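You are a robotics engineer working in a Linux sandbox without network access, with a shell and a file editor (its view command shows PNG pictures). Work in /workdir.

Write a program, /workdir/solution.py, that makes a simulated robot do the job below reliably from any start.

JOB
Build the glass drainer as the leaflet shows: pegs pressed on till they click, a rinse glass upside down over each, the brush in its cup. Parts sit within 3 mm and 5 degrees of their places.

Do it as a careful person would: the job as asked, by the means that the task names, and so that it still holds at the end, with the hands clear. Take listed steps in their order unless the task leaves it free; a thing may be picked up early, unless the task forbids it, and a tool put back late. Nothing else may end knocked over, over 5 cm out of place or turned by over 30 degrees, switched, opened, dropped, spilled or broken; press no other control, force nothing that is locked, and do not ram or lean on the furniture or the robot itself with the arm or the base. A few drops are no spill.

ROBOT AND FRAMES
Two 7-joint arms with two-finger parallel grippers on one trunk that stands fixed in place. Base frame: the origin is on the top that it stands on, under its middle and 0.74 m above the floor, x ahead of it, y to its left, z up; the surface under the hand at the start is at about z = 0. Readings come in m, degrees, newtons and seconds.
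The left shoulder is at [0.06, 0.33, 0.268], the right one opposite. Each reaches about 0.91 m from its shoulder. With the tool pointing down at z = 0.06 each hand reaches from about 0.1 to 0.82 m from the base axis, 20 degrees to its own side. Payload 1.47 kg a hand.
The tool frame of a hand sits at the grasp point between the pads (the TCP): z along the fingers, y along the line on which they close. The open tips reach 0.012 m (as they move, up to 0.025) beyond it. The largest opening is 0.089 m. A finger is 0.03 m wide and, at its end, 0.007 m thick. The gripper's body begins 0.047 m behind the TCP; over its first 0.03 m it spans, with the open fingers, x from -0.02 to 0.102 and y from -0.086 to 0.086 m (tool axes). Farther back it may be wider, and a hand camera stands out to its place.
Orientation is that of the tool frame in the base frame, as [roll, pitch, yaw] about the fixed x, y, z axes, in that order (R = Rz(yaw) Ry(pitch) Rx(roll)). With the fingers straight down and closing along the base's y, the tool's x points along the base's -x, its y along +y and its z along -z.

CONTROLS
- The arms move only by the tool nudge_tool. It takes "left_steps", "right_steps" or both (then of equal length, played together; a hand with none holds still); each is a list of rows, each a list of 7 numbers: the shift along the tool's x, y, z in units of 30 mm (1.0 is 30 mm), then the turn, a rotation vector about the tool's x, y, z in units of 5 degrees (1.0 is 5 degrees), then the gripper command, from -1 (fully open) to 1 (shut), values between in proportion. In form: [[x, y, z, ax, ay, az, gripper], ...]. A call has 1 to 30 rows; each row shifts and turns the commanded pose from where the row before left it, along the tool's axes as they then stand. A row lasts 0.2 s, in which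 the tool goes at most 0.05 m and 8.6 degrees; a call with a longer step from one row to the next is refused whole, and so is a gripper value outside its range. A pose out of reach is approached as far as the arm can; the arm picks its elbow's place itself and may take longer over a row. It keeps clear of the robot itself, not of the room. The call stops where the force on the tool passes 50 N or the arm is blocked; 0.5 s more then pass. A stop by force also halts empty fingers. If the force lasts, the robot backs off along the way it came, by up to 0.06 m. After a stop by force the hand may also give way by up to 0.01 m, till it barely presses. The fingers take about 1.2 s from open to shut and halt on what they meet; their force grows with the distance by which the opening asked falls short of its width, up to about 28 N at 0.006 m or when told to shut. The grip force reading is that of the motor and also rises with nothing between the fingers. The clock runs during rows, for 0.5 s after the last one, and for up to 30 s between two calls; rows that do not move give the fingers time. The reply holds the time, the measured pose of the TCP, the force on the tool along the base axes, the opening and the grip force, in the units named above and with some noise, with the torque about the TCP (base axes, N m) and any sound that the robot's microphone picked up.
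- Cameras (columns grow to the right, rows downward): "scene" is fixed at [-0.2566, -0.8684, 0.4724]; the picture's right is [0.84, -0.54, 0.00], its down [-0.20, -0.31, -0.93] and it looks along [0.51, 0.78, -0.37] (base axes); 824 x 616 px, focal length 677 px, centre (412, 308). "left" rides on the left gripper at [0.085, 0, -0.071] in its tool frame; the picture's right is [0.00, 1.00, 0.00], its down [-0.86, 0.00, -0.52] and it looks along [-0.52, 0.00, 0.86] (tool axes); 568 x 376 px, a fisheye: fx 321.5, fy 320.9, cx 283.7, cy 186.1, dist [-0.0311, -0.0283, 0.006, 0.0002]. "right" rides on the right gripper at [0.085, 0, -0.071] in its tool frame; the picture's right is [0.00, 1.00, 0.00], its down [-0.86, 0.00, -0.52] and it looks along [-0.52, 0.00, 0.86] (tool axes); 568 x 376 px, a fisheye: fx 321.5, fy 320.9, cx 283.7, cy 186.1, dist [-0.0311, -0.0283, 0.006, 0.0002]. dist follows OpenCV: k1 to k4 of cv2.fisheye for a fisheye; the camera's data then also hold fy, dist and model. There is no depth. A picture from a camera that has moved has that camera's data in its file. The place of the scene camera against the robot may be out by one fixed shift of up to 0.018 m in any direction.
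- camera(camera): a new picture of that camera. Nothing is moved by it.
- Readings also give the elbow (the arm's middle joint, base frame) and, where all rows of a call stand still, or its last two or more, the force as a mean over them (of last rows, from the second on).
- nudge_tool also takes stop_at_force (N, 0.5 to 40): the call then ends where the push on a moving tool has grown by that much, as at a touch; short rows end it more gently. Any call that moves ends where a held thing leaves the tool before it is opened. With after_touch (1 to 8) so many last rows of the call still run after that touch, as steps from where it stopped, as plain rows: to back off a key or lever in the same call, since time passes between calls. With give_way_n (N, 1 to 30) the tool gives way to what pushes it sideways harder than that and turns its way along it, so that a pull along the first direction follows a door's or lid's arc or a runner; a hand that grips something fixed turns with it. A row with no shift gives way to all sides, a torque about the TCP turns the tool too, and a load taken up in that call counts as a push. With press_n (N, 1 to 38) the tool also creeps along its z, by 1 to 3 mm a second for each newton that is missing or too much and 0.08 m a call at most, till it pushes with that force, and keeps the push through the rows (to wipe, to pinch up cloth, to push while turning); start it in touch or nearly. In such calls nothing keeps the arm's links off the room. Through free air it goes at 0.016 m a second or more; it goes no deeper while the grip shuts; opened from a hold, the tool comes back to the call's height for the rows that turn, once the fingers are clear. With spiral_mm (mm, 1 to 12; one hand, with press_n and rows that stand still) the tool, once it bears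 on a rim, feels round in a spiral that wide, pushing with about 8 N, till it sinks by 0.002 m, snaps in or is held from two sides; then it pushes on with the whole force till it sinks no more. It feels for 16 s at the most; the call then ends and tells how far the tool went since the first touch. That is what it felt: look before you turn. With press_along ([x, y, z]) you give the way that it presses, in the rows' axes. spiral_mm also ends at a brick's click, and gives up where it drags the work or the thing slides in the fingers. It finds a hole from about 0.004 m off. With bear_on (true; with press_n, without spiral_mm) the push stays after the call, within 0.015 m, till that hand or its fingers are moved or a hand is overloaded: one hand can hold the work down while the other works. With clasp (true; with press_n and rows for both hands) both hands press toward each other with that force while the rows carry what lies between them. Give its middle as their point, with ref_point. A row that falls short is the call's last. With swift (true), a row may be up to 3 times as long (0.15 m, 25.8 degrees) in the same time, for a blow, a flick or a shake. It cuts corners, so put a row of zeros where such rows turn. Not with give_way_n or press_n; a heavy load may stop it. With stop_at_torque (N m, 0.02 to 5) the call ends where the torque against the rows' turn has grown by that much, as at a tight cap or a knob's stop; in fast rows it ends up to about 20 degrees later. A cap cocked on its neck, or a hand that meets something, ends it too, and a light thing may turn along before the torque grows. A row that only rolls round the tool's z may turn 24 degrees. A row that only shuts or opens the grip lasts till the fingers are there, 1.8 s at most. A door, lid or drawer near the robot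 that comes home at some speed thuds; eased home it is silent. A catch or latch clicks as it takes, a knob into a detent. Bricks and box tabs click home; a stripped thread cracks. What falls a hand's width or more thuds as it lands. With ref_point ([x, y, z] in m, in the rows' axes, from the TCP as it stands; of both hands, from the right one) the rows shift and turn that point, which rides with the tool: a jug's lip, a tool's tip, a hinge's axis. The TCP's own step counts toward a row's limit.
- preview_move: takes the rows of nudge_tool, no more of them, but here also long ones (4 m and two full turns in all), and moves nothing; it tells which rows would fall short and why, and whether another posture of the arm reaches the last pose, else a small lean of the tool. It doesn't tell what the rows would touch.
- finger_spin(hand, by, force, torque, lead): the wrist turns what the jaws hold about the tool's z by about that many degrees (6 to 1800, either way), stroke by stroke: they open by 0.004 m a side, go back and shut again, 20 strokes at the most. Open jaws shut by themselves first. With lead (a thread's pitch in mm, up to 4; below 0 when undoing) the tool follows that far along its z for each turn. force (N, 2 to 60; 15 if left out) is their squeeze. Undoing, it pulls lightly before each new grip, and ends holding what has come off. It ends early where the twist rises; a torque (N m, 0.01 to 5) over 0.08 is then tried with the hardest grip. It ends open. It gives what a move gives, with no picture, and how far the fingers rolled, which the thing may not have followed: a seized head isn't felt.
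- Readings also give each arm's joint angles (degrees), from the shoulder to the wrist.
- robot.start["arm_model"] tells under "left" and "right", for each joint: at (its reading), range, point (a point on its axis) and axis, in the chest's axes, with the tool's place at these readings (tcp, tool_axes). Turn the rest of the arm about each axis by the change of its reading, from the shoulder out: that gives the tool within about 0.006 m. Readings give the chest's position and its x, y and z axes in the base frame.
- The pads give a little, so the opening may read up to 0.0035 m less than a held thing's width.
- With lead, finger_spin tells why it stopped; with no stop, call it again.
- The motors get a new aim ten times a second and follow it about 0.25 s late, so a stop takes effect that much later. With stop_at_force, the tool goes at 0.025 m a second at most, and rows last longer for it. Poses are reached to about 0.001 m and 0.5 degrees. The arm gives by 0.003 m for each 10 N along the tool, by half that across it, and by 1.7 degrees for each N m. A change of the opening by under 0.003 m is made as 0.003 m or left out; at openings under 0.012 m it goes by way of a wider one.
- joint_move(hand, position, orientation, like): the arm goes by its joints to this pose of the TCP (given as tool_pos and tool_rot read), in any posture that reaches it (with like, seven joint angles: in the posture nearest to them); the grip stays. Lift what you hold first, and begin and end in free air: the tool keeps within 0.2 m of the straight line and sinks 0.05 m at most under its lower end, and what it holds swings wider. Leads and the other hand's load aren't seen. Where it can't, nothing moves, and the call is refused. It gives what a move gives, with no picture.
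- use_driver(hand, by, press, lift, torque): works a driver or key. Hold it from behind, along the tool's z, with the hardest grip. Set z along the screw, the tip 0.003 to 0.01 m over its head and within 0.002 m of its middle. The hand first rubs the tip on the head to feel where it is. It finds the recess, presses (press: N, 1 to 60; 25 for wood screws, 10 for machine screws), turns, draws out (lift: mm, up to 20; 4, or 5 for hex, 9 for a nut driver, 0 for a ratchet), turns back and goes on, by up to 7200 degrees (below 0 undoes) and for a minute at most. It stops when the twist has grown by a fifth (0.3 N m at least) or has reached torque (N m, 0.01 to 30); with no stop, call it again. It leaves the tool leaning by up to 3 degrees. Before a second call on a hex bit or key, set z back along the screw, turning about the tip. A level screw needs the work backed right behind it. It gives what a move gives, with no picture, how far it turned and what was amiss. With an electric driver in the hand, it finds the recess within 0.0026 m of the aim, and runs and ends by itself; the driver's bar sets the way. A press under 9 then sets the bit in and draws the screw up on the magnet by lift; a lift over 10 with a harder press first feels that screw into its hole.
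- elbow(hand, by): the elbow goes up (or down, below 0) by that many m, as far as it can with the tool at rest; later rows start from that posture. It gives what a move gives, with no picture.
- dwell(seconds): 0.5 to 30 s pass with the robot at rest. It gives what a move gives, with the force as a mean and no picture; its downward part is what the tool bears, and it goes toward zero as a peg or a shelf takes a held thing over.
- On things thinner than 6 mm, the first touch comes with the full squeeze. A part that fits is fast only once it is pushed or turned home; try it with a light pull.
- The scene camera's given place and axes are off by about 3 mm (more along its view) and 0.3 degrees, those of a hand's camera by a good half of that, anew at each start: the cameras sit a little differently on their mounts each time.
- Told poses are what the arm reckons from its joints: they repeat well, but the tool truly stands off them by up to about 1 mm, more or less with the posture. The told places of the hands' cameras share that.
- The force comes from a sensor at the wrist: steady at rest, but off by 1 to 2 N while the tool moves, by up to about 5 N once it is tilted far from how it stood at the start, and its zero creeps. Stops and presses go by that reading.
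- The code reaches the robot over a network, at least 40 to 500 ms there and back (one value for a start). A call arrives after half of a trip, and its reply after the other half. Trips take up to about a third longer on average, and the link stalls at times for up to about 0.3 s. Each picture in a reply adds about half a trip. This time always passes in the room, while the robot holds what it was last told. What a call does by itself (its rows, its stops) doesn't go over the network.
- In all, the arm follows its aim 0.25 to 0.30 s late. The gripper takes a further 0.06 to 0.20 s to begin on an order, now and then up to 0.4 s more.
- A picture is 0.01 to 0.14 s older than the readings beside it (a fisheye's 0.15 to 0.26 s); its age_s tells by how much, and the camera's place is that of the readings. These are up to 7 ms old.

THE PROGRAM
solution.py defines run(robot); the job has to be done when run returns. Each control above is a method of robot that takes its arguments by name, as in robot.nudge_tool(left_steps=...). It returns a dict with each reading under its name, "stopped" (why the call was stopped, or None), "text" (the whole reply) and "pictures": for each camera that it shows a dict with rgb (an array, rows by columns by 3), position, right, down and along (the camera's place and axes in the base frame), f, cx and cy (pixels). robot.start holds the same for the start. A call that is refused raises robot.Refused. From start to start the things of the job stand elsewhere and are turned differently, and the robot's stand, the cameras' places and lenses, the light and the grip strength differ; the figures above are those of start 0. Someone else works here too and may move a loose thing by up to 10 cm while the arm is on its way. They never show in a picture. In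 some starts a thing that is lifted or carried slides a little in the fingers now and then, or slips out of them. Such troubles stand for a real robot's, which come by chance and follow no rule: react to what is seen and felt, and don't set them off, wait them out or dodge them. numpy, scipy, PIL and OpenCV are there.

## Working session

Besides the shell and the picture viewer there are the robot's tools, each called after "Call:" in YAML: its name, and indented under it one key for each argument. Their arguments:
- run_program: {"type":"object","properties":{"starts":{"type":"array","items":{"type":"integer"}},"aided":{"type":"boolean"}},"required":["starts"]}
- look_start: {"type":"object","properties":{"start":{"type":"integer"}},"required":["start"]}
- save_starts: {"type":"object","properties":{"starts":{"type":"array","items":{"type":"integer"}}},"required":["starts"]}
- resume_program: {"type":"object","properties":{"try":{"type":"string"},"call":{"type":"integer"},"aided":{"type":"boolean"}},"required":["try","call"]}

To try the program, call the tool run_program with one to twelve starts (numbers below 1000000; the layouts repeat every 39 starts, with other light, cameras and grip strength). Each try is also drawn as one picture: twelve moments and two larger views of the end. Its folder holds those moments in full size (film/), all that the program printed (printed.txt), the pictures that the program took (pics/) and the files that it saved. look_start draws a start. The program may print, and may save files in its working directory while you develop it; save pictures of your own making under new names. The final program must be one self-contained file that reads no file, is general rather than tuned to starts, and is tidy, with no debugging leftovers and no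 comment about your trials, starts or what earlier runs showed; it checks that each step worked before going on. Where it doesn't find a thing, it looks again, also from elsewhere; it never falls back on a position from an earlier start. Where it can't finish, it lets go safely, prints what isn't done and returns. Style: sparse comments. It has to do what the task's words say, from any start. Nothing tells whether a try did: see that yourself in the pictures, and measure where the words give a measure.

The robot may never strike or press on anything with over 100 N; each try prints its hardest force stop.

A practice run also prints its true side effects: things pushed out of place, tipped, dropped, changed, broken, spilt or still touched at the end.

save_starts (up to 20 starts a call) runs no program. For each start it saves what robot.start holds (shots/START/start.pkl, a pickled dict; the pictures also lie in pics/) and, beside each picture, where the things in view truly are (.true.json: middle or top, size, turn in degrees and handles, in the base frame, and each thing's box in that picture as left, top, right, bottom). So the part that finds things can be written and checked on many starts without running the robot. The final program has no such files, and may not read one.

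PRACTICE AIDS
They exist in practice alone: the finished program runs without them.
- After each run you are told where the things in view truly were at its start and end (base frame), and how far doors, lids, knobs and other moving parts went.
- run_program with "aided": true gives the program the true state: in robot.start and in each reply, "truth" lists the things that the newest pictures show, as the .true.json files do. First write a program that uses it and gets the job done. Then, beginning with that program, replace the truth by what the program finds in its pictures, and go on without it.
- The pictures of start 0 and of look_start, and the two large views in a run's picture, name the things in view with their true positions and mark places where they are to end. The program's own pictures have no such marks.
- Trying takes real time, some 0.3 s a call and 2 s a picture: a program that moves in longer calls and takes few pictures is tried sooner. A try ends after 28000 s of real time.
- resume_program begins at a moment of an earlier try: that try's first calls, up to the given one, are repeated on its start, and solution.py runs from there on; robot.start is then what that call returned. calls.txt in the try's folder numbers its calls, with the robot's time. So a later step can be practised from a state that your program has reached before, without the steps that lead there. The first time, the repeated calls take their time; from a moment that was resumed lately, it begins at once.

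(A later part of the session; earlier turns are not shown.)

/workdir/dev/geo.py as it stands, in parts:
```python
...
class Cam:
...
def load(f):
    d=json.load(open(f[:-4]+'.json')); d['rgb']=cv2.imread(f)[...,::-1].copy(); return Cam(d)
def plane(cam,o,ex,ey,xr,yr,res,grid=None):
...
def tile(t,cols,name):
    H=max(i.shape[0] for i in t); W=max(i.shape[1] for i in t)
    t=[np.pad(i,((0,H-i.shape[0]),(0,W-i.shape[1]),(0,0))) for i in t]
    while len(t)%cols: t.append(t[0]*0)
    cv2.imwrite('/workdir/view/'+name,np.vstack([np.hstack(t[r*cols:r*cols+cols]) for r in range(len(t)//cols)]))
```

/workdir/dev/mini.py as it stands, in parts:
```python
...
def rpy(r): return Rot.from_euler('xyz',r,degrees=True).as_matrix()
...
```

View /workdir/view/a.jpg

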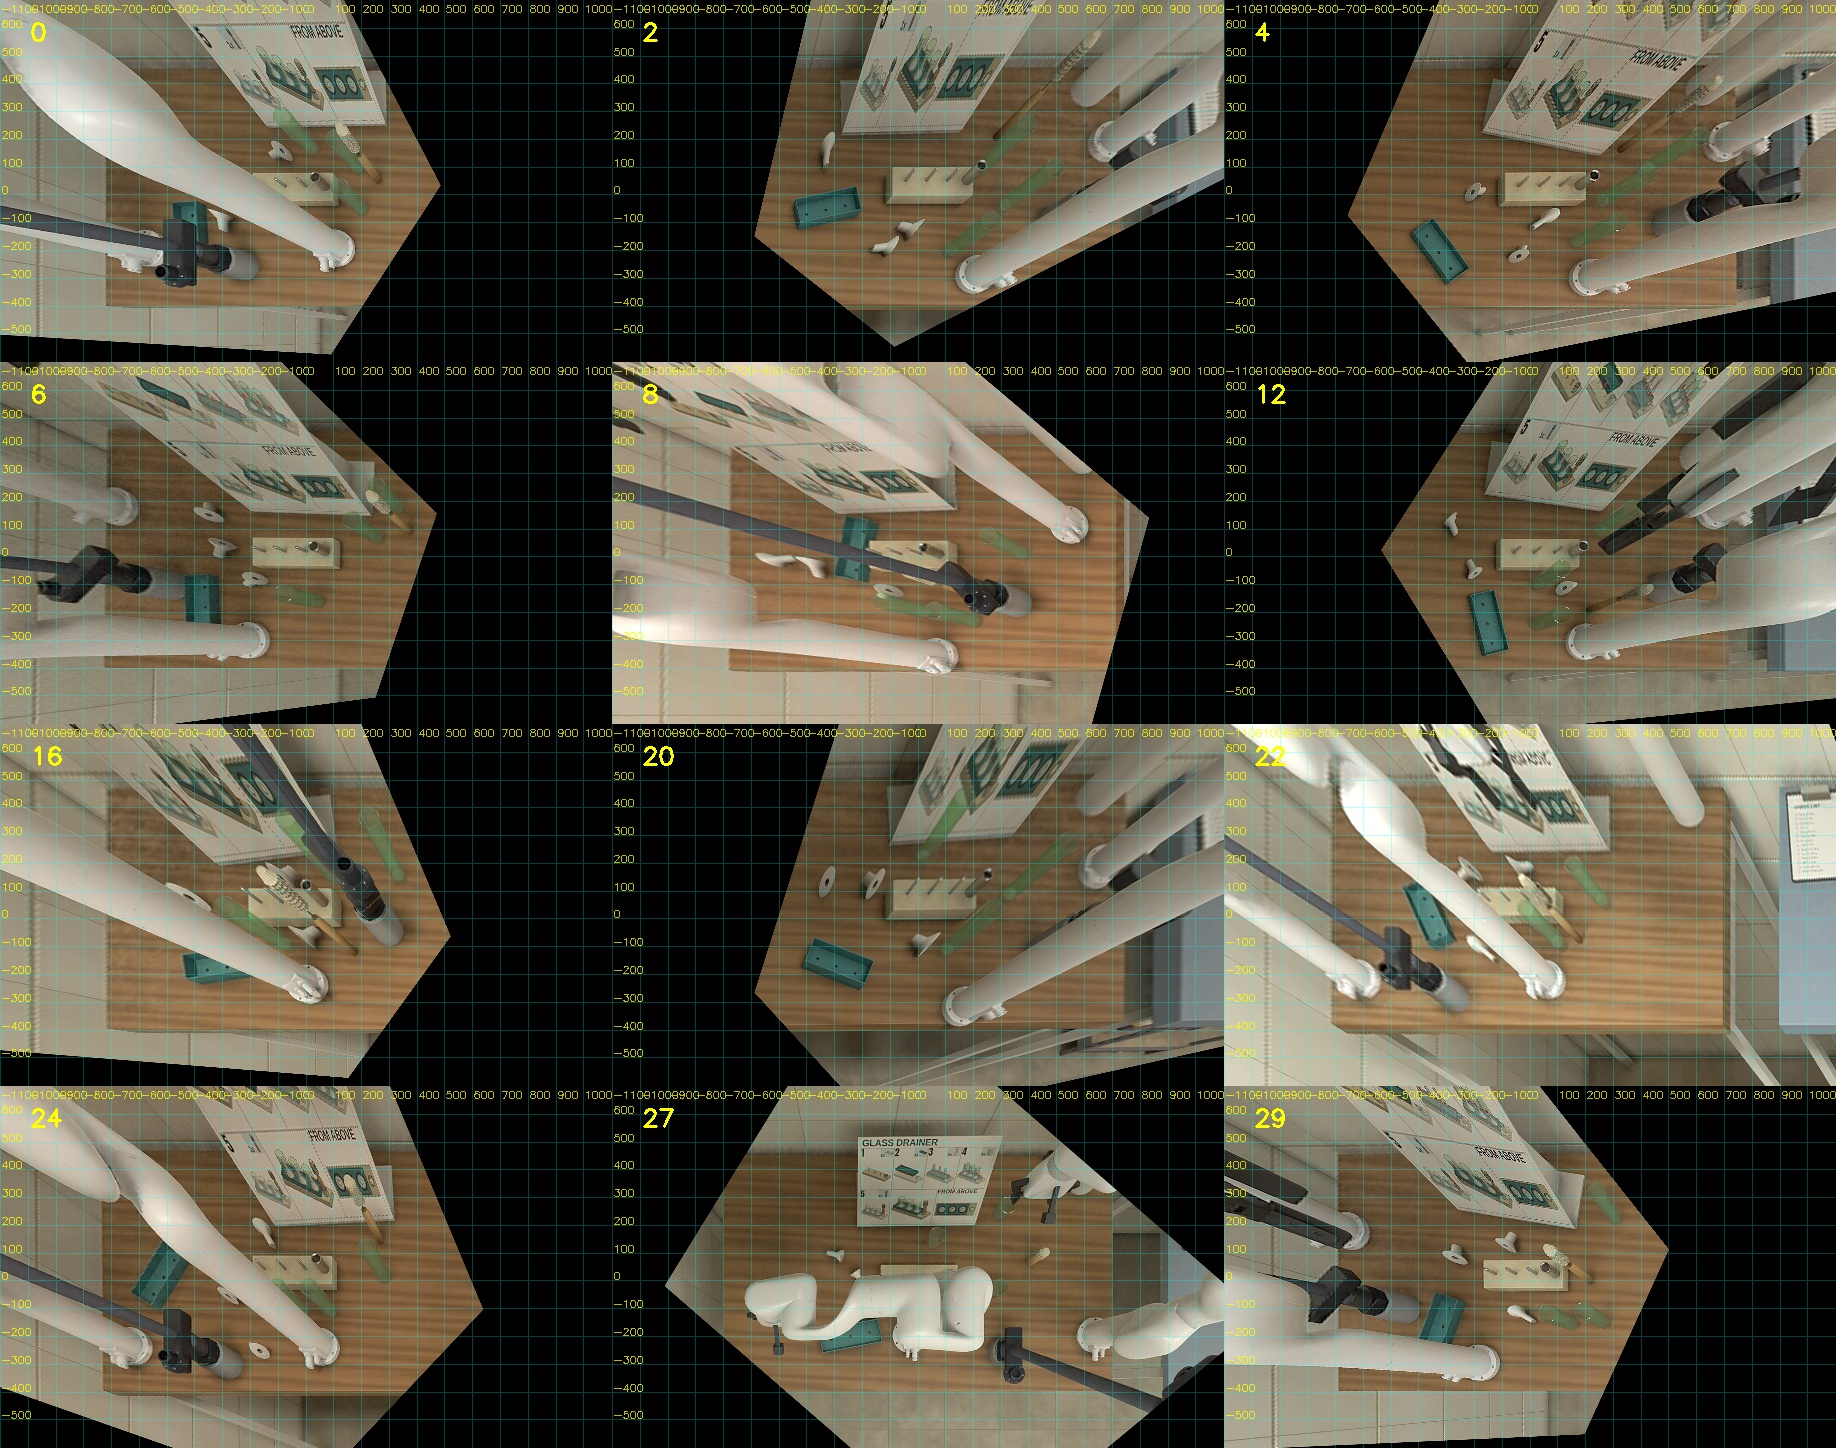

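```bash
cd /workdir; cat > /tmp/a.py <<'E'
import sys; sys.path.insert(0,'dev')
from geo import *
D='runs/005_start2/pics/'; L=lambda n:load(D+n+'.png')
ax=lambda a:(np.array([np.cos(np.radians(a)),np.sin(np.radians(a)),0]),np.array([-np.sin(np.radians(a)),np.cos(np.radians(a)),0]))
Z=np.array([0,0,1.])
ex,ey=ax(-135); o=np.array([.396,.241,0])
T=[]
T.append(plane(load('runs/004_start2/pics/014_left.png'),o+Z*.022,ex,ey,(-.145,.145),(-.055,.055),.0003,.01))
T.append(plane(L('017_left'),o,ex,Z,(-.145,.145),(-.03,.06),.0003,.01))
T.append(plane(L('017_left'),o-ey*.048,ex,Z,(-.145,.145),(-.01,.06),.0003,.01))
T.append(plane(L('021_left'),o+Z*.048,ex,ey,(-.145,.145),(-.055,.055),.0003,.01))
ex,ey=ax(-123); o=np.array([.592,.537,0])
T.append(plane(L('004_left'),o+Z*.002,ex,ey,(-.145,.145),(-.055,.055),.0003,.01))
T.append(plane(L('004_left'),o+Z*.017,ex,ey,(-.145,.145),(-.055,.055),.0003,.01))
tile(T,2,'a.jpg')
T=[]
ex,ey=ax(36); o=np.array([.357,.506,0])
T.append(plane(L('008_left'),o+Z*.014,ex,ey,(-.045,.045),(-.03,.03),.00015,.005))
T.append(plane(L('011_left'),o,ex,Z,(-.045,.045),(-.015,.045),.00015,.005))
c=L('031_right'); o=np.array([.35,-.081,0]); d=o-c.p; ex,ey=ax(np.degrees(np.arctan2(d[1],d[0]))-90)
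T2=[plane(c,o,ex,Z,(-.03,.03),(-.015,.135),.0002,.005)]
c=L('034_right'); o=np.array([.309,.052,0]); d=o-c.p; ex,ey=ax(np.degrees(np.arctan2(d[1],d[0]))-90)
T2.append(plane(c,o,ex,Z,(-.04,.04),(-.03,.12),.0002,.005))
T2.append(np.vstack(T)[:750])
cv2.imwrite('view/b.jpg',np.hstack([t[:750] for t in T2]))
E
python3 /tmp/a.py
```

```text
(no output)
```

View /workdir/view/a.jpg

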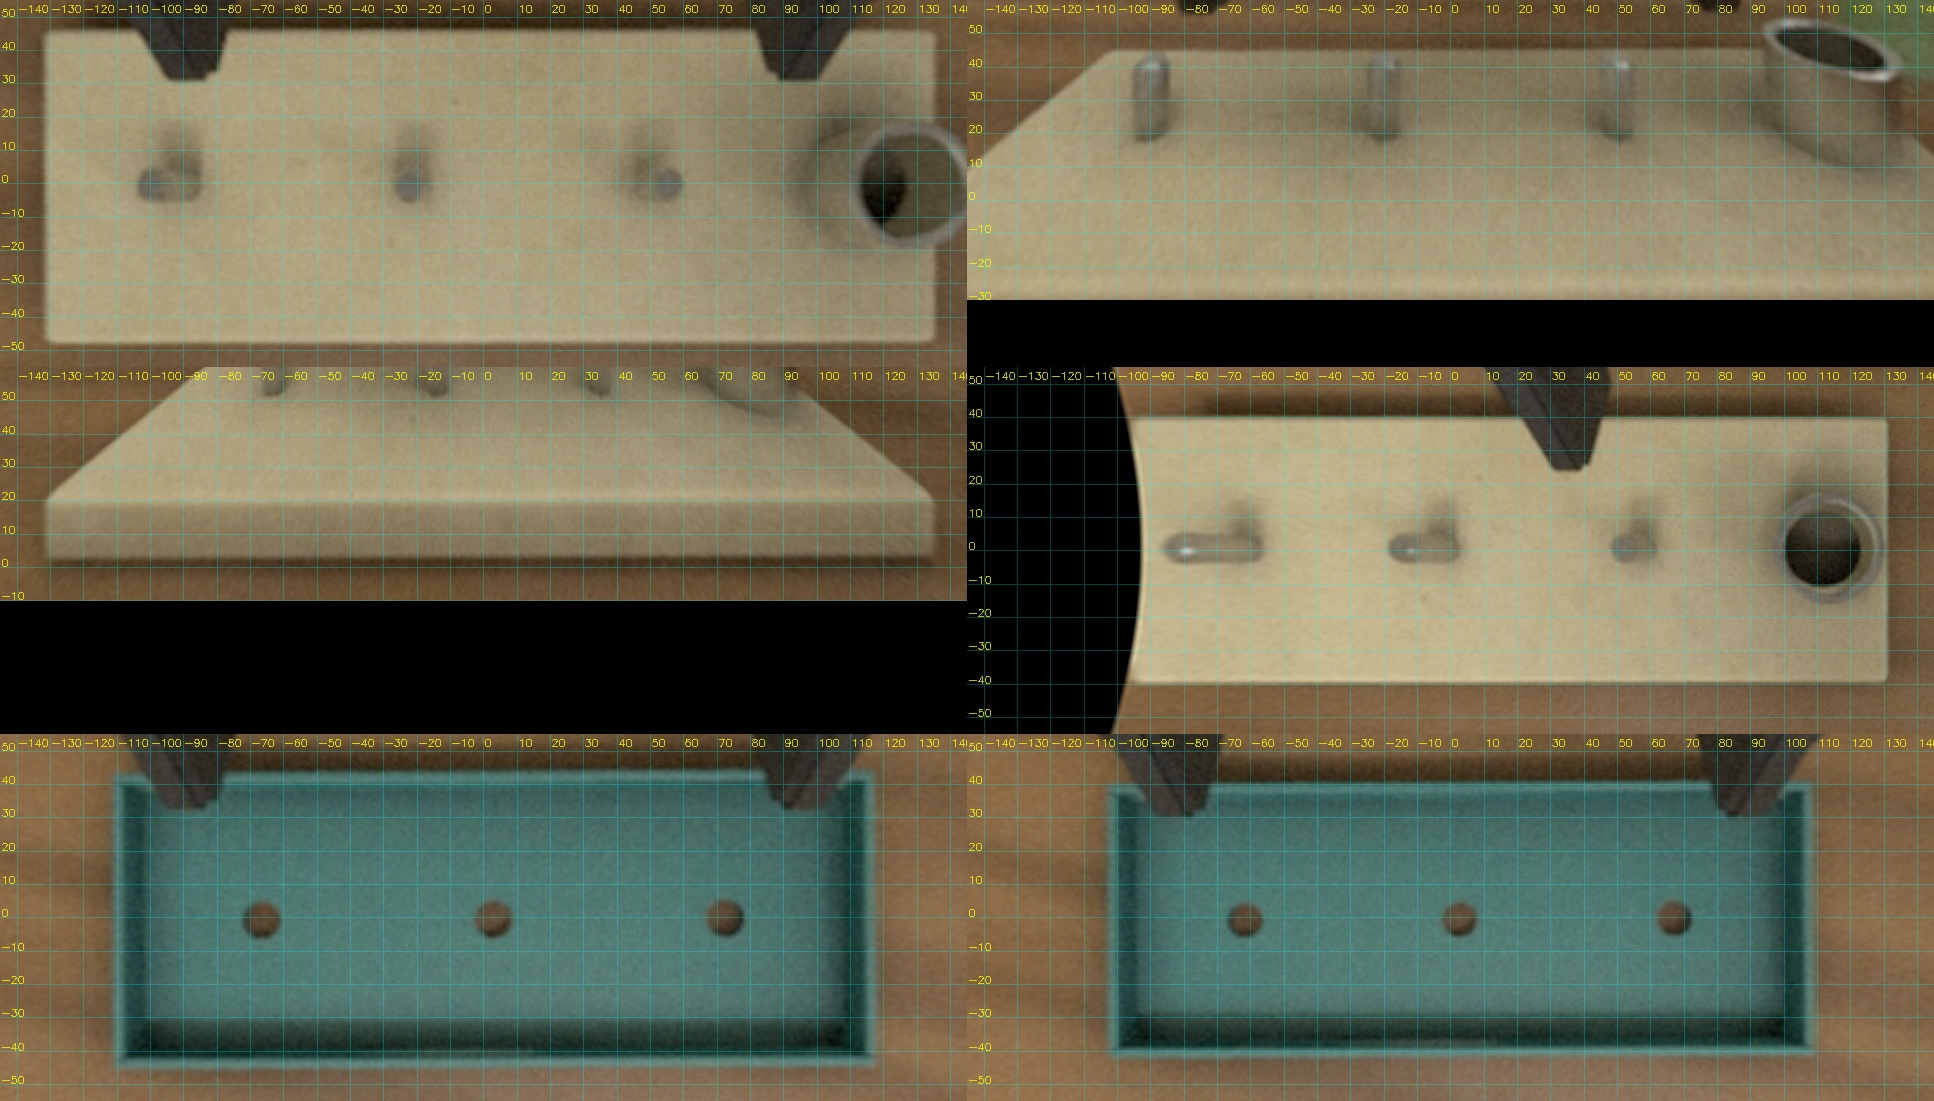

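View /workdir/view/b.jpg

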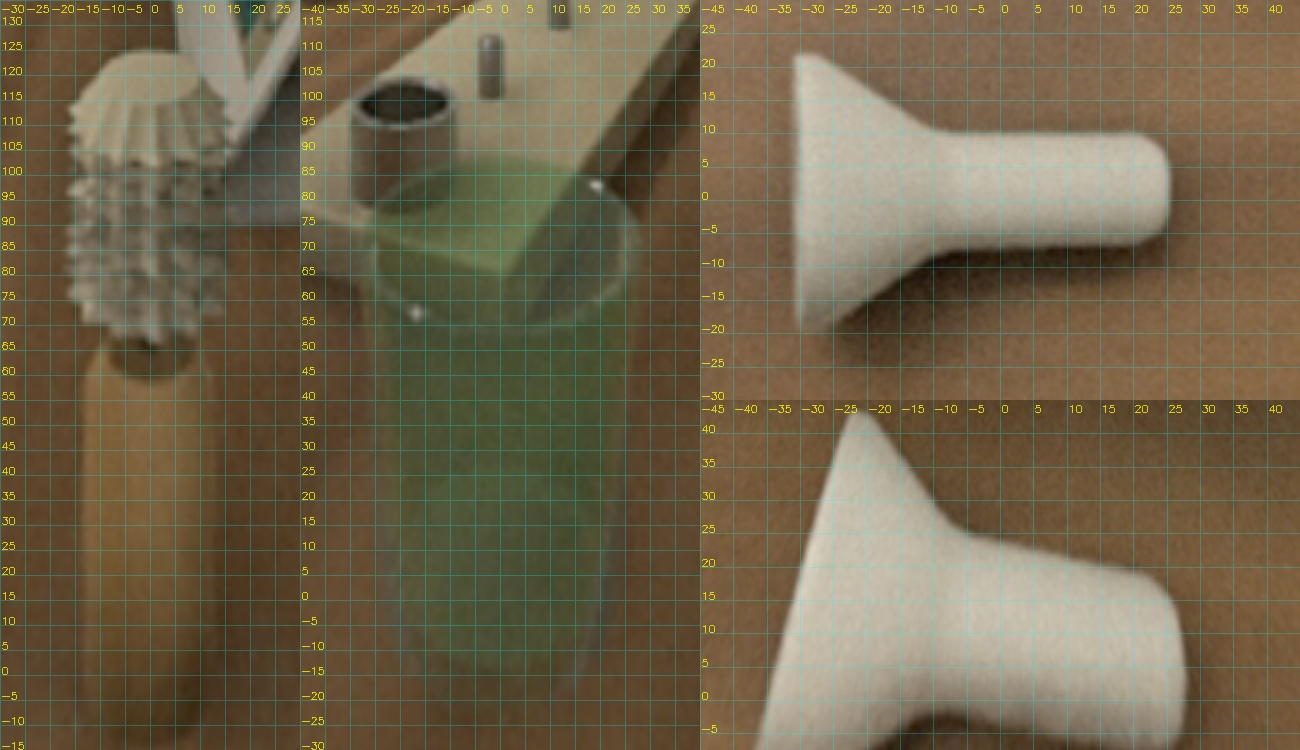

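```bash
cd /workdir; cat > /tmp/a.py <<'E'
import sys; sys.path.insert(0,'dev')
from geo import *; from mini import rpy
from scipy.spatial.transform import Rotation as Rot
OFF=[(0,0,.268),(0,0,0),(0,-.293,0),(.0525,0,0),(.0775,-.3425,0),(0,0,0),(.076,.097,0)]
TW=[0,-90,90,90,90,90,-90]
def fk(h,q):
    sg=np.array([-1,1,-1,1,-1,1,-1]) if h=='left' else np.ones(7)
    p=np.array([.06,.33 if h=='left' else -.33,0]);R=np.eye(3);F=[]
    for o,t,a in zip(OFF,TW,np.array(q)*sg):
        p=p+R@o; R=R@Rot.from_euler('XZ',[t,a],degrees=True).as_matrix(); F.append((p,R))
    return F
if __name__=='__main__':
  for s in range(0,39,5):
    st=pickle.load(open(f'shots/{s}/start.pkl','rb'))
    for h in('left','right'):
        F=fk(h,st['arm_model'][h]['at']); p,R=F[-1]
        print(s,h,np.round(R.T@(st[h+'_tool_pos']-p),4),np.round(Rot.from_matrix(R.T@rpy(st[h+'_tool_rot'])).as_euler('xyz',degrees=True),2),np.round(F[3][0]-st[h+'_elbow'],4))
  T=[]
  for s,h in[(17,'left'),(12,'left'),(28,'left'),(7,'left'),(9,'left'),(23,'left')]:
    st=pickle.load(open(f'shots/{s}/start.pkl','rb')); R=rpy(st[h+'_tool_rot'])
    T.append(plane(Cam(st['pictures']['scene']),st[h+'_tool_pos'],R[:,0],-R[:,2],(-.12,.14),(-.04,.24),.0004,.02))
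  tile(T,3,'a.jpg')
E
cp /tmp/a.py dev/fk0.py; python3 /tmp/a.py
```

```text
0 left [0.1134 0.0904 0.2885] [-14.91  16.82  -1.27] [ 0.0004  0.0002 -0.0005]
0 right [0.3603 0.2552 0.4187] [-53.03  48.91 -14.58] [-0.0001  0.0002  0.0003]
5 left [ 0.5572 -0.3932  0.3075] [76.18 64.38 25.1 ] [0.0005 0.0003 0.0004]
5 right [-0.0154  0.0118  0.1045] [-3.99 -4.41  0.38] [ 0.0005 -0.0003 -0.0004]
10 left [0.5088 0.1757 0.4042] [-40.01  71.15   4.45] [0.0006 0.0004 0.0001]
10 right [ 0.125  -0.0991  0.2978] [16.02 18.51  1.91] [ 0.     -0.0005 -0.0003]
15 left [ 0.3227 -0.1913  0.4141] [40.39 45.95  7.99] [-0.0003 -0.0003 -0.0004]
15 right [ 0.0797 -0.0646  0.2632] [11.41 13.    0.84] [-0.0003 -0.0006 -0.0004]
20 left [ 0.416  -0.2789  0.3996] [56.   52.8  17.87] [ 0.0004 -0.0001  0.0002]
20 right [-0.0285  0.0264  0.0673] [-7.81 -7.18  0.88] [-0.0002 -0.0004 -0.0001]
25 left [ 0.2449 -0.0601  0.3793] [16.86 38.67 -2.6 ] [ 0.0006  0.0002 -0.    ]
25 right [-0.0182  0.0172  0.1036] [-4.39 -4.2   0.33] [ 0.0002  0.0003 -0.0001]
30 left [ 0.1265 -0.3793  0.3946] [55.24 15.3   8.23] [ 0.0006  0.     -0.0006]
30 right [ 0.1069 -0.1185  0.3109] [20.04 17.15  2.91] [-0.0002 -0.0005 -0.0006]
35 left [ 0.5884 -0.2761  0.3189] [63.93 67.82 31.07] [-0.0002  0.0005 -0.0003]
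35 right [-0.0088  0.0054  0.1306] [-1.54 -1.98  0.23] [-0.0001 -0.0001 -0.0002]
```

View /workdir/view/a.jpg

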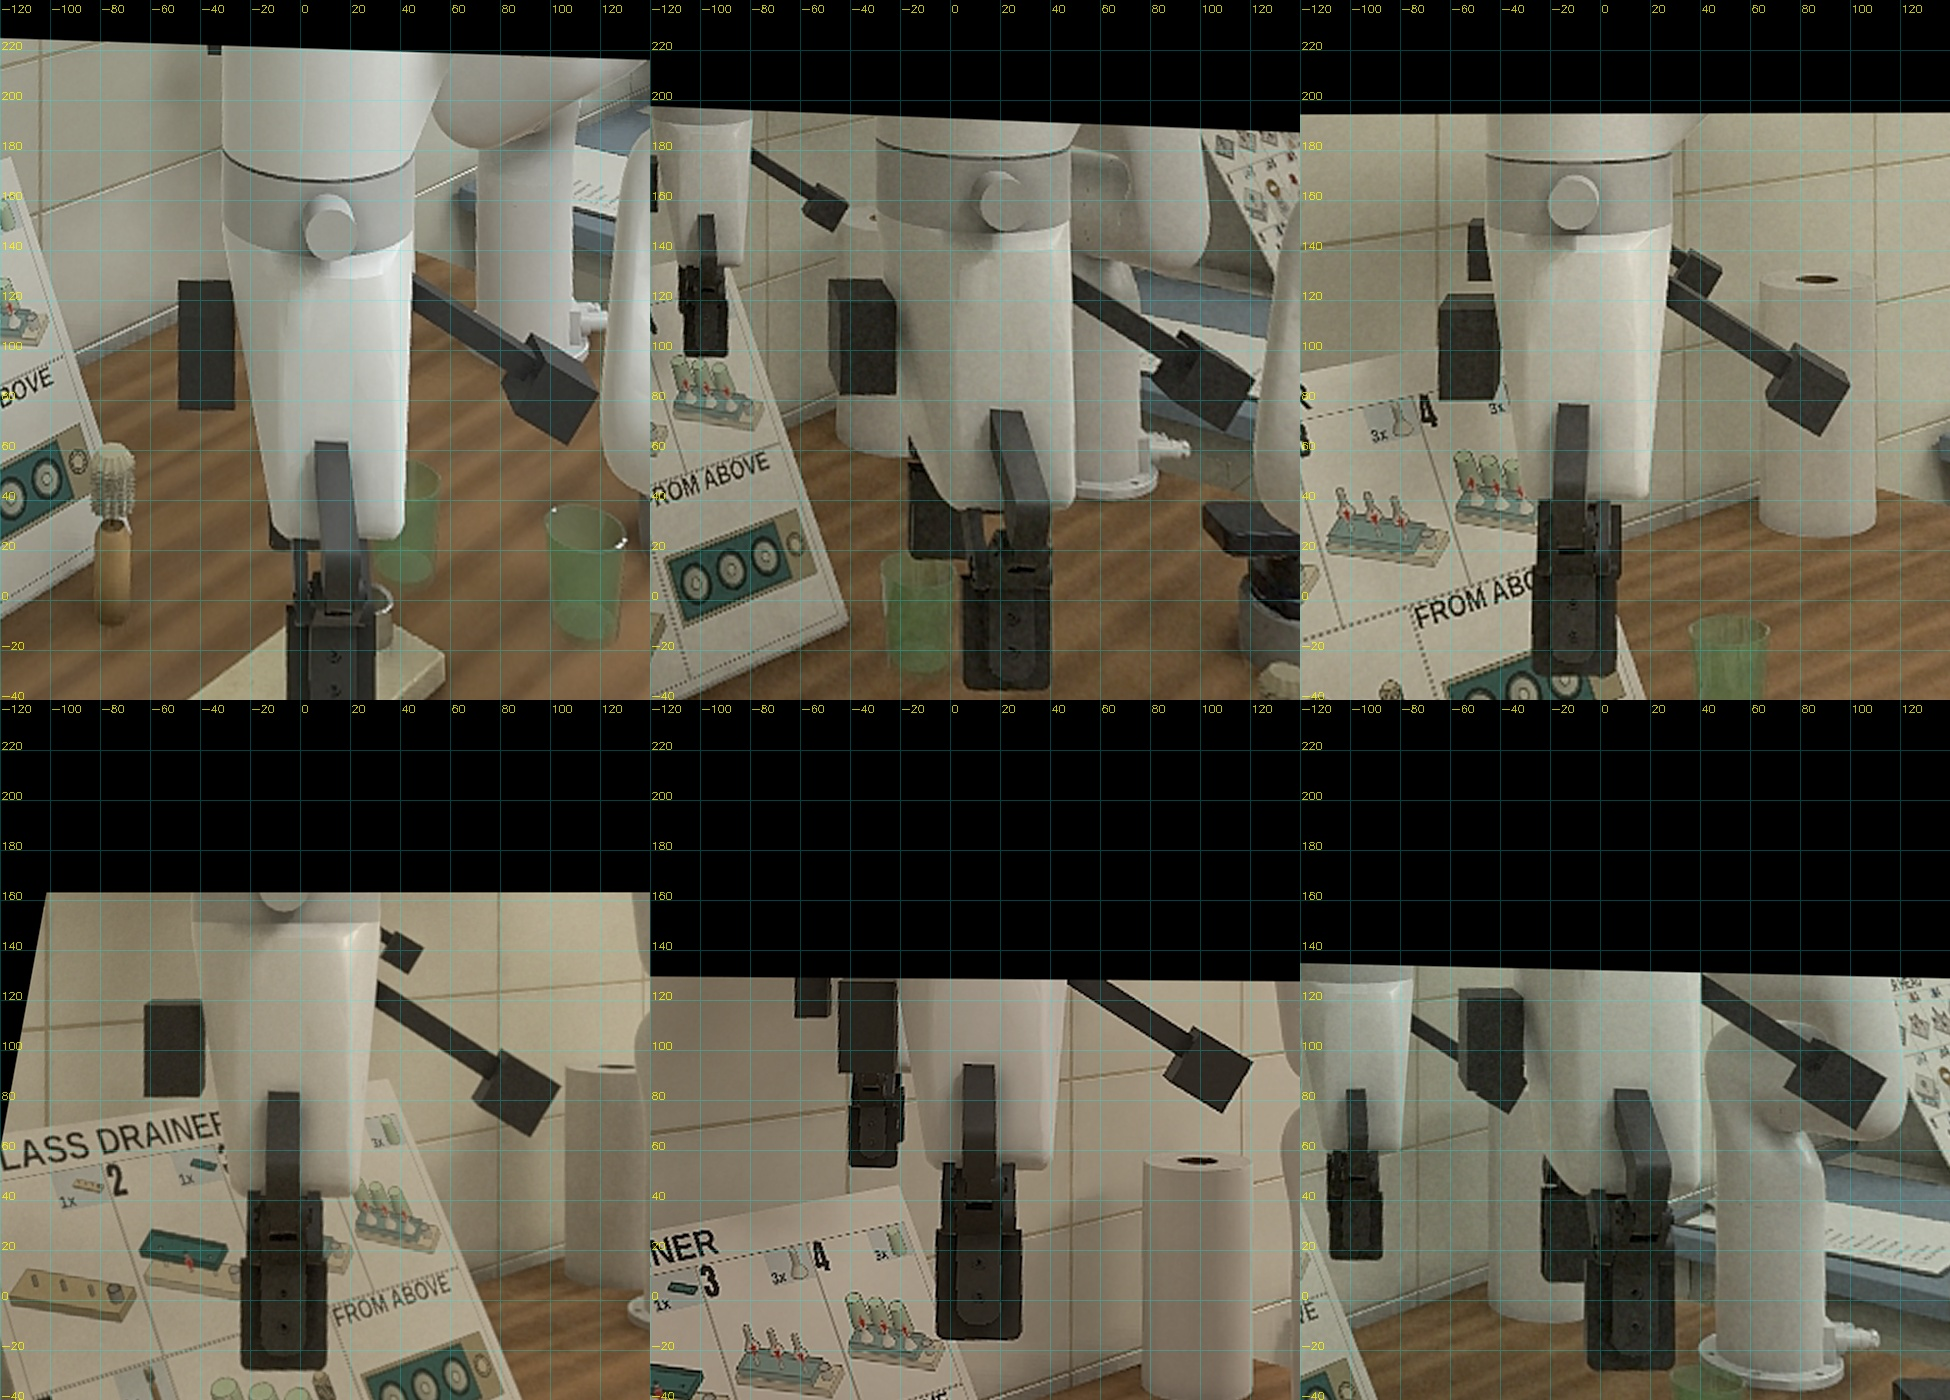

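```bash
cd /workdir; cat > /tmp/a.py <<'E'
import sys,itertools; sys.path.insert(0,'dev')
from fk0 import *
for h in('left','right'):
  best=[]
  for sg in itertools.product([1,-1],repeat=3):
    E=[]
    for s in range(0,39,3):
        st=pickle.load(open(f'shots/{s}/start.pkl','rb'))
        F=fk(h,np.array(st['arm_model'][h]['at'])*[1,1,1,1,*sg]); p,R=F[-1]
        E.append([*(R.T@(st[h+'_tool_pos']-p)),*Rot.from_matrix(R.T@rpy(st[h+'_tool_rot'])).as_rotvec()])
    best.append((np.std(E,0).sum(),sg,np.round(np.mean(E,0),4),np.round(np.std(E,0),4)))
  print(h,min(best))
st=pickle.load(open(f'shots/5/start.pkl','rb'))
print(st['arm_model']['right']['range'],st['arm_model']['left']['range'])
E
python3 /tmp/a.py
```

```text
left (np.float64(1.4629264180607693), (-1, 1, 1), array([ 0.2292, -0.3112,  0.3388,  0.7568,  0.6218, -0.0173]), array([0.1454, 0.2382, 0.0715, 0.59  , 0.3892, 0.0286]))
right (np.float64(1.1830588266455286), (1, 1, 1), array([ 0.1053,  0.0333,  0.2451, -0.1004,  0.2657,  0.0405]), array([0.145 , 0.1238, 0.1165, 0.3677, 0.3575, 0.0726]))
[[-175.0, 175.0], [-116.0, 118.0], [-175.0, 175.0], [-3.0, 181.0], [-175.0, 175.0], [-95.0, 178.0], [-175.0, 175.0]] [[-175.0, 175.0], [-116.0, 118.0], [-175.0, 175.0], [-3.0, 181.0], [-175.0, 175.0], [-95.0, 178.0], [-175.0, 175.0]]
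```

```bash
cd /workdir; cat > /tmp/a.py <<'E'
import sys,itertools; sys.path.insert(0,'dev')
from fk0 import *
for h in('left','right'):
  best=[]
  for sg in itertools.product([1,-1],repeat=3):
    E=[]
    for s in range(0,39):
        st=pickle.load(open(f'shots/{s}/start.pkl','rb'))
        q=np.array(st['arm_model'][h]['at'])*[1,1,1,1,*sg]; q[3]=180-q[3]
        F=fk(h,q); p,R=F[-1]
        E.append([*(R.T@(st[h+'_tool_pos']-p)),*Rot.from_matrix(R.T@rpy(st[h+'_tool_rot'])).as_euler('xyz')])
    E=np.array(E); E[:,5]=(E[:,5]+1)%(2*np.pi)-1
    best.append((np.std(E,0).sum(),sg,np.round(np.mean(E,0),4),np.round(np.std(E,0),4)))
  print(h,min(best))
E
python3 /tmp/a.py
```

```text
left (np.float64(0.0017039783045003473), (1, 1, 1), array([ 2.000e-04,  1.000e-04,  1.498e-01,  0.000e+00, -0.000e+00,
       -2.000e-04]), array([0.0001, 0.0001, 0.0001, 0.0004, 0.0004, 0.0006]))
right (np.float64(0.001881500231057238), (1, 1, 1), array([ 0.000e+00,  1.000e-04,  1.498e-01, -2.000e-04,  0.000e+00,
       -3.000e-04]), array([0.0001, 0.0002, 0.0001, 0.0004, 0.0004, 0.0006]))
```

```bash
cd /workdir; mkdir -p src; cat > src/10_math.py <<'E'
import itertools

import cv2
import numpy as np
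from scipy.optimize import least_squares
from scipy.spatial.transform import Rotation

X, Y, Z = np.eye(3)
HANDS = ("left", "right")
rad, deg, norm = np.radians, np.degrees, np.linalg.norm


# ---------------------------------------------------------------- poses

def other(hand):
    return "right" if hand == "left" else "left"


def unit(v):
    return v / (norm(v, axis=-1, keepdims=True) + 1e-12)


def wrap(a):
    return (a + np.pi) % (2 * np.pi) - np.pi


def rot(axis, angle):
    """Rotation matrices about base axis 0, 1 or 2, for any array of angles."""
    c, s = np.cos(angle), np.sin(angle)
    i, j = (axis + 1) % 3, (axis + 2) % 3
    R = np.zeros(np.shape(angle) + (3, 3))
    R[..., axis, axis] = 1
    R[..., i, i] = R[..., j, j] = c
    R[..., i, j], R[..., j, i] = -s, s
    return R


def pose(p=(0, 0, 0), R=np.eye(3)):
    T = np.zeros(np.broadcast_shapes(np.shape(p)[:-1], np.shape(R)[:-2]) + (4, 4))
    T[..., :3, :3], T[..., :3, 3], T[..., 3, 3] = R, p, 1
    return T


def turn(axis, degrees):
    return pose(R=rot(axis, rad(degrees)))


def spin(rotvec):
    return pose(R=Rotation.from_rotvec(rotvec).as_matrix())


def inv(T):
    return np.linalg.inv(T)


def apply(T, points):
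    return np.asarray(points) @ T[:3, :3].T + T[:3, 3]


def rotvec(T):
    return Rotation.from_matrix(T[..., :3, :3]).as_rotvec()


def gap(A, B):
    """Distance and angle (degrees) between two poses."""
    return norm(A[:3, 3] - B[:3, 3]), deg(norm(rotvec(inv(A) @ B)))


def between(A, B, t):
    return pose(A[:3, 3] + t * (B[:3, 3] - A[:3, 3]), (A @ spin(t * rotvec(inv(A) @ B)))[:3, :3])


def heading(v):
    return deg(np.arctan2(v[1], v[0]))


def lean(T):
    """Degrees between a pose's z axis and the vertical."""
    return deg(np.arccos(np.clip(T[2, 2], -1, 1)))


def swing(a, b):
    """The least turn that takes direction a to direction b."""
    axis = np.cross(a, b)
    if norm(axis) < 1e-9:
        axis = np.cross(a, X if abs(a[0]) < 0.9 else Y)
    return spin(unit(axis) * np.arccos(np.clip(unit(a) @ unit(b), -1, 1)))


DOWN = turn(0, 180)

E
cat > src/20_kin.py <<'E'

# ---------------------------------------------------------------- arm kinematics

SHOULDER = {"left": np.array([0.06, 0.33, 0.268]), "right": np.array([0.06, -0.33, 0.268])}
LINK_SHIFT = np.array([(0, 0, 0), (0, 0, 0), (0, -0.293, 0), (0.0525, 0, 0),
                       (0.0775, -0.3425, 0), (0, 0, 0), (0.076, 0.097, 0)])
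LINK_TWIST = rot(0, rad([0, -90, 90, 90, 90, 90, -90]))
TOOL_LENGTH = 0.1498
JOINT_SIGN = {"left": np.array([-1, 1, -1, -1, -1, 1, -1]), "right": np.array([1, 1, 1, -1, 1, 1, 1])}
JOINT_ZERO = np.array([0, 0, 0, 180, 0, 0, 0])
Q_MIN = rad([-175, -116, -175, -1, -175, -95, -175])
Q_MAX = rad([175, 118, 175, 157, 175, 178, 175])


def from_reading(hand, angles):
    return rad(JOINT_SIGN[hand] * np.array(angles) + JOINT_ZERO)


def to_reading(hand, q):
    return (deg(q) - JOINT_ZERO) * JOINT_SIGN[hand]


def link_poses(hand, q):
    """Poses (..., 7, 4, 4) of six links and the tool."""
    steps = pose(LINK_SHIFT, LINK_TWIST @ rot(2, q))
    steps[..., 0, :3, 3] = SHOULDER[hand]
    for i in range(1, 7):
        steps[..., i, :, :] = steps[..., i - 1, :, :] @ steps[..., i, :, :]
    steps[..., 6, :3, 3] += TOOL_LENGTH * steps[..., 6, :3, 2]
    return steps


def tool_pose(hand, q):
    return link_poses(hand, q)[..., 6, :, :]


def jacobian(links):
    axes, points = links[..., :3, 2], links[..., :3, 3]
    return np.concatenate([np.cross(axes, points[..., 6:, :] - points), axes], -1).swapaxes(-1, -2)


def postures(hand, T, step=4.0, margin=8.0):
    """All postures for the tool poses T (n, 4, 4), swept over the last joint: (pose index, joints)."""
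    q7 = rad(np.arange(-174, 175, step))
    R6 = T[:, None, :3, :3] @ (rot(2, -q7) @ LINK_TWIST[6].T)
    span = (T[:, :3, 3] - TOOL_LENGTH * T[:, :3, 2] - SHOULDER[hand])[:, None] - R6 @ LINK_SHIFT[6]
    up, out, drop, fore = 0.293, 0.0525, 0.0775, 0.3425
    a, b = 2 * (out * drop - up * fore), 2 * (out * fore + up * drop)
    cos = ((span ** 2).sum(-1) - up ** 2 - out ** 2 - drop ** 2 - fore ** 2) / np.hypot(a, b)
    q4 = np.arctan2(b, a) - np.arccos(np.clip(cos, -1, 1))
    side = drop + out * np.cos(q4) + up * np.sin(q4)
    along = fore + out * np.sin(q4) - up * np.cos(q4)
    local = np.einsum("nkij,nki->nkj", R6, span)
    n, k = np.nonzero((abs(cos) < 1) & (abs(local[..., 2]) < side))
    q4, side, along, local, R6, q7 = q4[n, k], side[n, k], along[n, k], local[n, k], R6[n, k], q7[k]
    found = []
    first = np.arcsin(local[:, 2] / side)
    for q5 in (first, wrap(np.pi - first)):
        q6 = wrap(np.arctan2(along, side * np.cos(q5)) - np.arctan2(local[:, 1], local[:, 0]))
        wrist = LINK_TWIST[3] @ rot(2, q4) @ LINK_TWIST[4] @ rot(2, q5) @ LINK_TWIST[5] @ rot(2, q6)
        R3 = R6 @ wrist.swapaxes(1, 2)
        q1, q3 = np.arctan2(R3[:, 1, 2], R3[:, 0, 2]), np.arctan2(R3[:, 2, 1], -R3[:, 2, 0])
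        q2 = np.arccos(np.clip(R3[:, 2, 2], -1, 1))
        found.append(np.stack([q1, q2, q3, q4, q5, q6, q7], 1))
        found.append(np.stack([wrap(q1 + np.pi), -q2, wrap(q3 + np.pi), q4, q5, q6, q7], 1))
    q, n = np.concatenate(found), np.tile(n, 4)
    keep = within_limits(q, margin)
    return n[keep], q[keep]


def within_limits(q, margin):
    return ((q > Q_MIN + rad(margin)) & (q < Q_MAX - rad(margin))).all(-1)


def follow(hand, q, T):
    """Postures (n, 7) near q that reach the poses T, and whether they do."""
    q = np.array(q)
    for _ in range(7):
        links = link_poses(hand, q)
        tool = links[:, 6]
        error = np.concatenate([T[..., :3, 3] - tool[:, :3, 3], rotvec(T @ inv(tool))], 1)
        if abs(error).max() < 2e-5:
            break
        J = jacobian(links)
        step = J.swapaxes(1, 2) @ np.linalg.solve(J @ J.swapaxes(1, 2) + 1e-5 * np.eye(6), error[..., None])
        q += np.clip(step[..., 0], -0.3, 0.3)
    return q, abs(error).max(1) < 3e-4

E
cat src/10_math.py src/20_kin.py > dev/k.py; cat > /tmp/a.py <<'E'
import sys,time; sys.path.insert(0,'dev')
from k import *
T=pose([.4,.2,.1])@turn(2,150)@DOWN
t=time.time(); n,q=postures('left',T[None]); print(len(q),time.time()-t, abs(tool_pose('left',q)-T).max())
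t=time.time(); n,q2=postures('left',np.tile(T,(200,1,1))); print(len(q2),time.time()-t)
t=time.time(); link_poses('left',q2); print(time.time()-t)
print(np.round(to_reading('left',q[::4])))
E
python3 /tmp/a.py
cat src/10_math.py src/20_kin.py > solution.py; cat >> solution.py <<'E'
import time,pickle
def run(robot):
    log=[]
    S={'r':robot.start}
    def Q(h): return from_reading(h,S['r'][h+'_joint angles'])
    def TT(h): return pose(S['r'][h+'_tool_pos'],Rotation.from_euler('xyz',S['r'][h+'_tool_rot'],degrees=True).as_matrix())
    def jm(h,q):
        T=tool_pose(h,q); t=time.time(); t0=S['r']['time']; q0=Q(h)
        try: S['r']=robot.joint_move(hand=h,position=T[:3,3].tolist(),orientation=Rotation.from_matrix(T[:3,:3]).as_euler('xyz',degrees=True).tolist(),like=to_reading(h,q).tolist())
        except robot.Refused as e: print('refused',e); return
        print('jm',h,'dq',np.round(deg(q-q0)),'err',np.round(deg(Q(h)-q),1),np.round(gap(TT(h),T),4),'dt %.1f wall %.1f'%(S['r']['time']-t0,time.time()-t),S['r']['stopped'],[l for l in S['r']['text'].split('\n') if not l.startswith(('left_','right_','chest','time'))])
    def pic():
        r=robot.camera(camera='scene'); log.append((Q('left'),Q('right'),r['pictures']['scene']))
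    def nudge(h,d,n):
        T=TT(h); q=Q(h); t=time.time()
        S['r']=robot.nudge_tool(**{h+'_steps':[[*(T[:3,:3].T@np.array(d)/n/.03),0,0,0,-1]]*n})
        qq=q[None]
        for i in range(1,n+1): qq,ok=follow(h,qq,pose(np.array(d)*i/n)@T)
        print('nudge',d,'dq',np.round(deg(Q(h)-q),1),'pred',np.round(deg(qq[0]-q),1),np.round(gap(TT(h),pose(d)@T),4),'wall %.1f'%(time.time()-t))
    pic()
    for h,qs in [('right',[[40,0,0,80,0,80,-140],[10,-20,0,60,0,80,-90],[90,-40,-90,70,-60,80,0],[60,10,0,80,0,0,0],[60,10,0,80,150,60,0],[20,-10,0,100,0,100,-160]]),
                 ('left',[[60,-10,0,80,0,90,0],[90,-10,0,70,0,80,100],[0,-45,45,60,45,90,100],[30,10,0,90,90,0,-100]])]:
        for q in qs:
            jm(h,rad(q)); pic()
            nudge(h,[0,0,-.08],4); nudge(h,[0,0,.08],4)
    q=Q('left'); jm('left',q+rad([1,1,1,1,1,1,1])); jm('left',q+rad([10,0,0,0,0,0,0]));jm('left',q+rad([10,0,0,0,0,0,250]))
    pickle.dump(log,open('log.pkl','wb'))
E
```

```text
93 0.0013699531555175781 1.27675647831893e-15
18600 0.057088613510131836
0.10612106323242188
[[ 157.   11. -135.  149.   12.   40.  162.]
 [ 129.   24. -107.  147.   33.   45.  146.]
 [ 119.   46. -100.  144.   55.   61.  130.]
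 [ -66.   95.  105.  141.  -81.  103. -134.]
 [ -78.   43.  100.  145.  -52.   58. -150.]
 [ -89.   22.  108.  147.  -31.   44. -166.]
 [ -42.  -16.   64.  148.   22.   42.  154.]
 [ -57.  -33.   78.  146.   44.   51.  138.]
 [ -66.  -66.   80.  143.   68.   77.  122.]
 [ 106.  -61.  -80.  143.  -64.   72. -142.]
 [  97.  -31.  -77.  146.  -41.   50. -158.]
 [ -39.   58.   88.  124.  117.  -71.   50.]
 [ -33.   37.   73.  120.  136.  -56.   34.]
 [ -21.   26.   53.  118.  153.  -49.   18.]
 [  50.   21.  -36.  117. -163.  -47.  -26.]
 [  68.   29.  -61.  119. -147.  -51.  -42.]
 [  78.   43.  -78.  121. -129.  -60.  -58.]
 [  80.   70.  -94.  125. -108.  -82.  -74.]
 [ 143.  -46.  -99.  122.  127.  -62.   42.]
 [ 152.  -31. -116.  119.  144.  -52.   26.]
 [-130.  -21.  144.  117. -163.  -47.  -26.]
 [-112.  -29.  119.  119. -147.  -51.  -42.]
 [-102.  -43.  102.  121. -129.  -60.  -58.]
 [-100.  -70.   86.  125. -108.  -82.  -74.]]
```

Call:
run_program:
  starts: [8]

```text
start 8: the program ran to its end; ended at 68 s after 44 calls; force stops 1, the hardest at 84 N; side effects: none; picture: runs/006_start8/film.png
truly, at the start (base frame, m): drip pan middle [0.531, 0.265, 0.009], turned 125.0 degrees; rinse glass middle [0.205, 0.25, 0.036], turned 66.0 degrees; rinse glass middle [0.061, 0.152, 0.036], turned -10.0 degrees; rinse glass middle [0.108, -0.141, 0.036], turned 123.0 degrees; glass brush middle [0.119, 0.08, 0.06], turned -156.0 degrees; drying peg middle [0.57, 0.408, 0.014], turned 135.0 degrees; drying peg middle [0.335, 0.296, 0.014], turned 60.0 degrees; drying peg middle [0.678, 0.465, 0.014], turned -116.0 degrees; drainer base middle [0.361, 0.134, 0.024], turned -135.0 degrees; glass drainer leaflet middle [0.607, 0.007, 0.133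], turned -133.0 degrees
truly, at the end (base frame, m): drip pan middle [0.531, 0.265, 0.009], turned 125.0 degrees; rinse glass middle [0.205, 0.25, 0.036], turned 66.0 degrees; rinse glass middle [0.061, 0.152, 0.036], turned -10.0 degrees; rinse glass middle [0.108, -0.141, 0.036], turned 123.0 degrees; glass brush middle [0.119, 0.08, 0.06], turned -156.0 degrees; drying peg middle [0.57, 0.408, 0.014], turned 135.0 degrees; drying peg middle [0.335, 0.296, 0.014], turned 60.0 degrees; drying peg middle [0.678, 0.465, 0.014], turned -116.0 degrees
, 0, -0.08] dq [ -3.   -7.4   2.5 -21.5   0.5 -14.2  -0.3] pred [ -0.   -7.4   0.1 -21.4  -0.3 -14.1   0.3] [0.0012 0.    ] wall 1.5
nudge [0, 0, 0.08] dq [ 0.2  7.1 -0.1 21.2  0.  14.1  0. ] pred [ 0.   7.2  0.  21.2  0.  14.  -0. ] [0.0005 0.    ] wall 1.6
jm left dq [ 16.  11.  22.  17.   8.   7. 155.] err [ 0.1 -0.1  0.  -0.1 -0.2 -0.1 -0.1] [0.0005 0.3606] dt 3.8 wall 3.5 None ['stops so far: 1, the hardest at 84 N']
nudge [0, 0, -0.08] dq [ -0.8  -1.5   0.8 -14.7   0.2 -13.1  -0.2] pred [  0.   -1.6   0.  -14.8  -0.  -13.1  -0. ] [0.0006 0.    ] wall 1.3
nudge [0, 0, 0.08] dq [-0.8  1.5  0.6 14.6  0.1 13.1 -0.1] pred [-0.   1.7 -0.  14.9 -0.1 13.2  0.1] [0.0007 0.1   ] wall 1.4
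jm left dq [ 32.   0.  -1. -10.  -0. -10. 100.] err [-3.6  0.1  3.4  0.1  0.4  0.1 -0.5] [0.0006 0.2236] dt 2.7 wall 2.4 None ['stops so far: 1, the hardest at 84 N']
nudge [0, 0, -0.08] dq [ -1.2   1.    1.2 -12.1   0.2 -13.1  -0.2] pred [  0.    1.    0.1 -12.1  -0.  -13.2   0.2] [0.0002 0.1   ] wall 1.4
nudge [0, 0, 0.08] dq [-1.3 -1.3  0.9 11.9  0.2 13.  -0.3] pred [-0.  -1.1 -0.1 12.  -0.  13.   0. ] [0.001 0.1  ] wall 1.1
jm left dq [-84. -35.  40. -10.  44.  10.   1.] err [ 1.   0.8 -0.3 -0.1 -0.7 -0.6  0.5] [0.0008 0.2195] dt 2.5 wall 2.3 None ['stops so far: 1, the hardest at 84 N']
nudge [0, 0, -0.08] dq [  1.8  -1.9   5.5 -12.1   4.8 -10.5  -3.8] pred [  1.3  -2.4   5.6 -12.2   5.2 -10.   -4.1] [0.0008 0.1212] wall 2.0
nudge [0, 0, 0.08] dq [-1.7  1.8 -5.6 12.2 -4.8 10.6  3.8] pred [-1.3  2.4 -5.6 12.2 -5.2 10.1  4.1] [0.0015 0.1591] wall 1.7
jm left dq [  29.   54.  -45.   30.   46.  -90. -200.] err [-2.9  0.   3.3 -0.2 -2.3 -0.5  1.9] [0.0007 0.2085] dt 4.8 wall 6.1 None ['stops so far: 1, the hardest at 84 N']
nudge [0, 0, -0.08] dq [  4.    2.1  -7.9  -1.4  47.9   5.5 -47.2] pred [  1.9   2.2  -5.5  -1.1  47.9   5.1 -47.6] [0.0004 0.1404] wall 1.7
nudge [0, 0, 0.08] dq [ -5.4  -2.1   9.6   1.4 -47.3  -5.7  46.3] pred [ -7.1  -2.1  11.5   1.5 -47.4  -5.9  46.1] [0.0008 0.    ] wall 1.8
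jm left dq [1. 1. 1. 1. 1. 1. 1.] err [-0.2  0.2  0.4  0.3  0.9 -0.4 -0.7] [0.0006 0.3926] dt 0.8 wall 1.1 None ['stops so far: 1, the hardest at 84 N']
jm left dq [ 9. -1. -1. -1. -2. -1. -0.] err [-4.2  0.   5.  -0.4 -3.2 -1.   2.4] [0.0008 0.3166] dt 1.1 wall 1.4 None ['stops so far: 1, the hardest at 84 N']
jm left dq [  4.   0.  -5.   0.   3.   1. 248.] err [-3.3  0.   3.8 -0.4 -2.1 -0.7  1.3] [3.000e-04 3.433e-01] dt 5.6 wall 6.5 None ['stops so far: 1, the hardest at 84 N']
```

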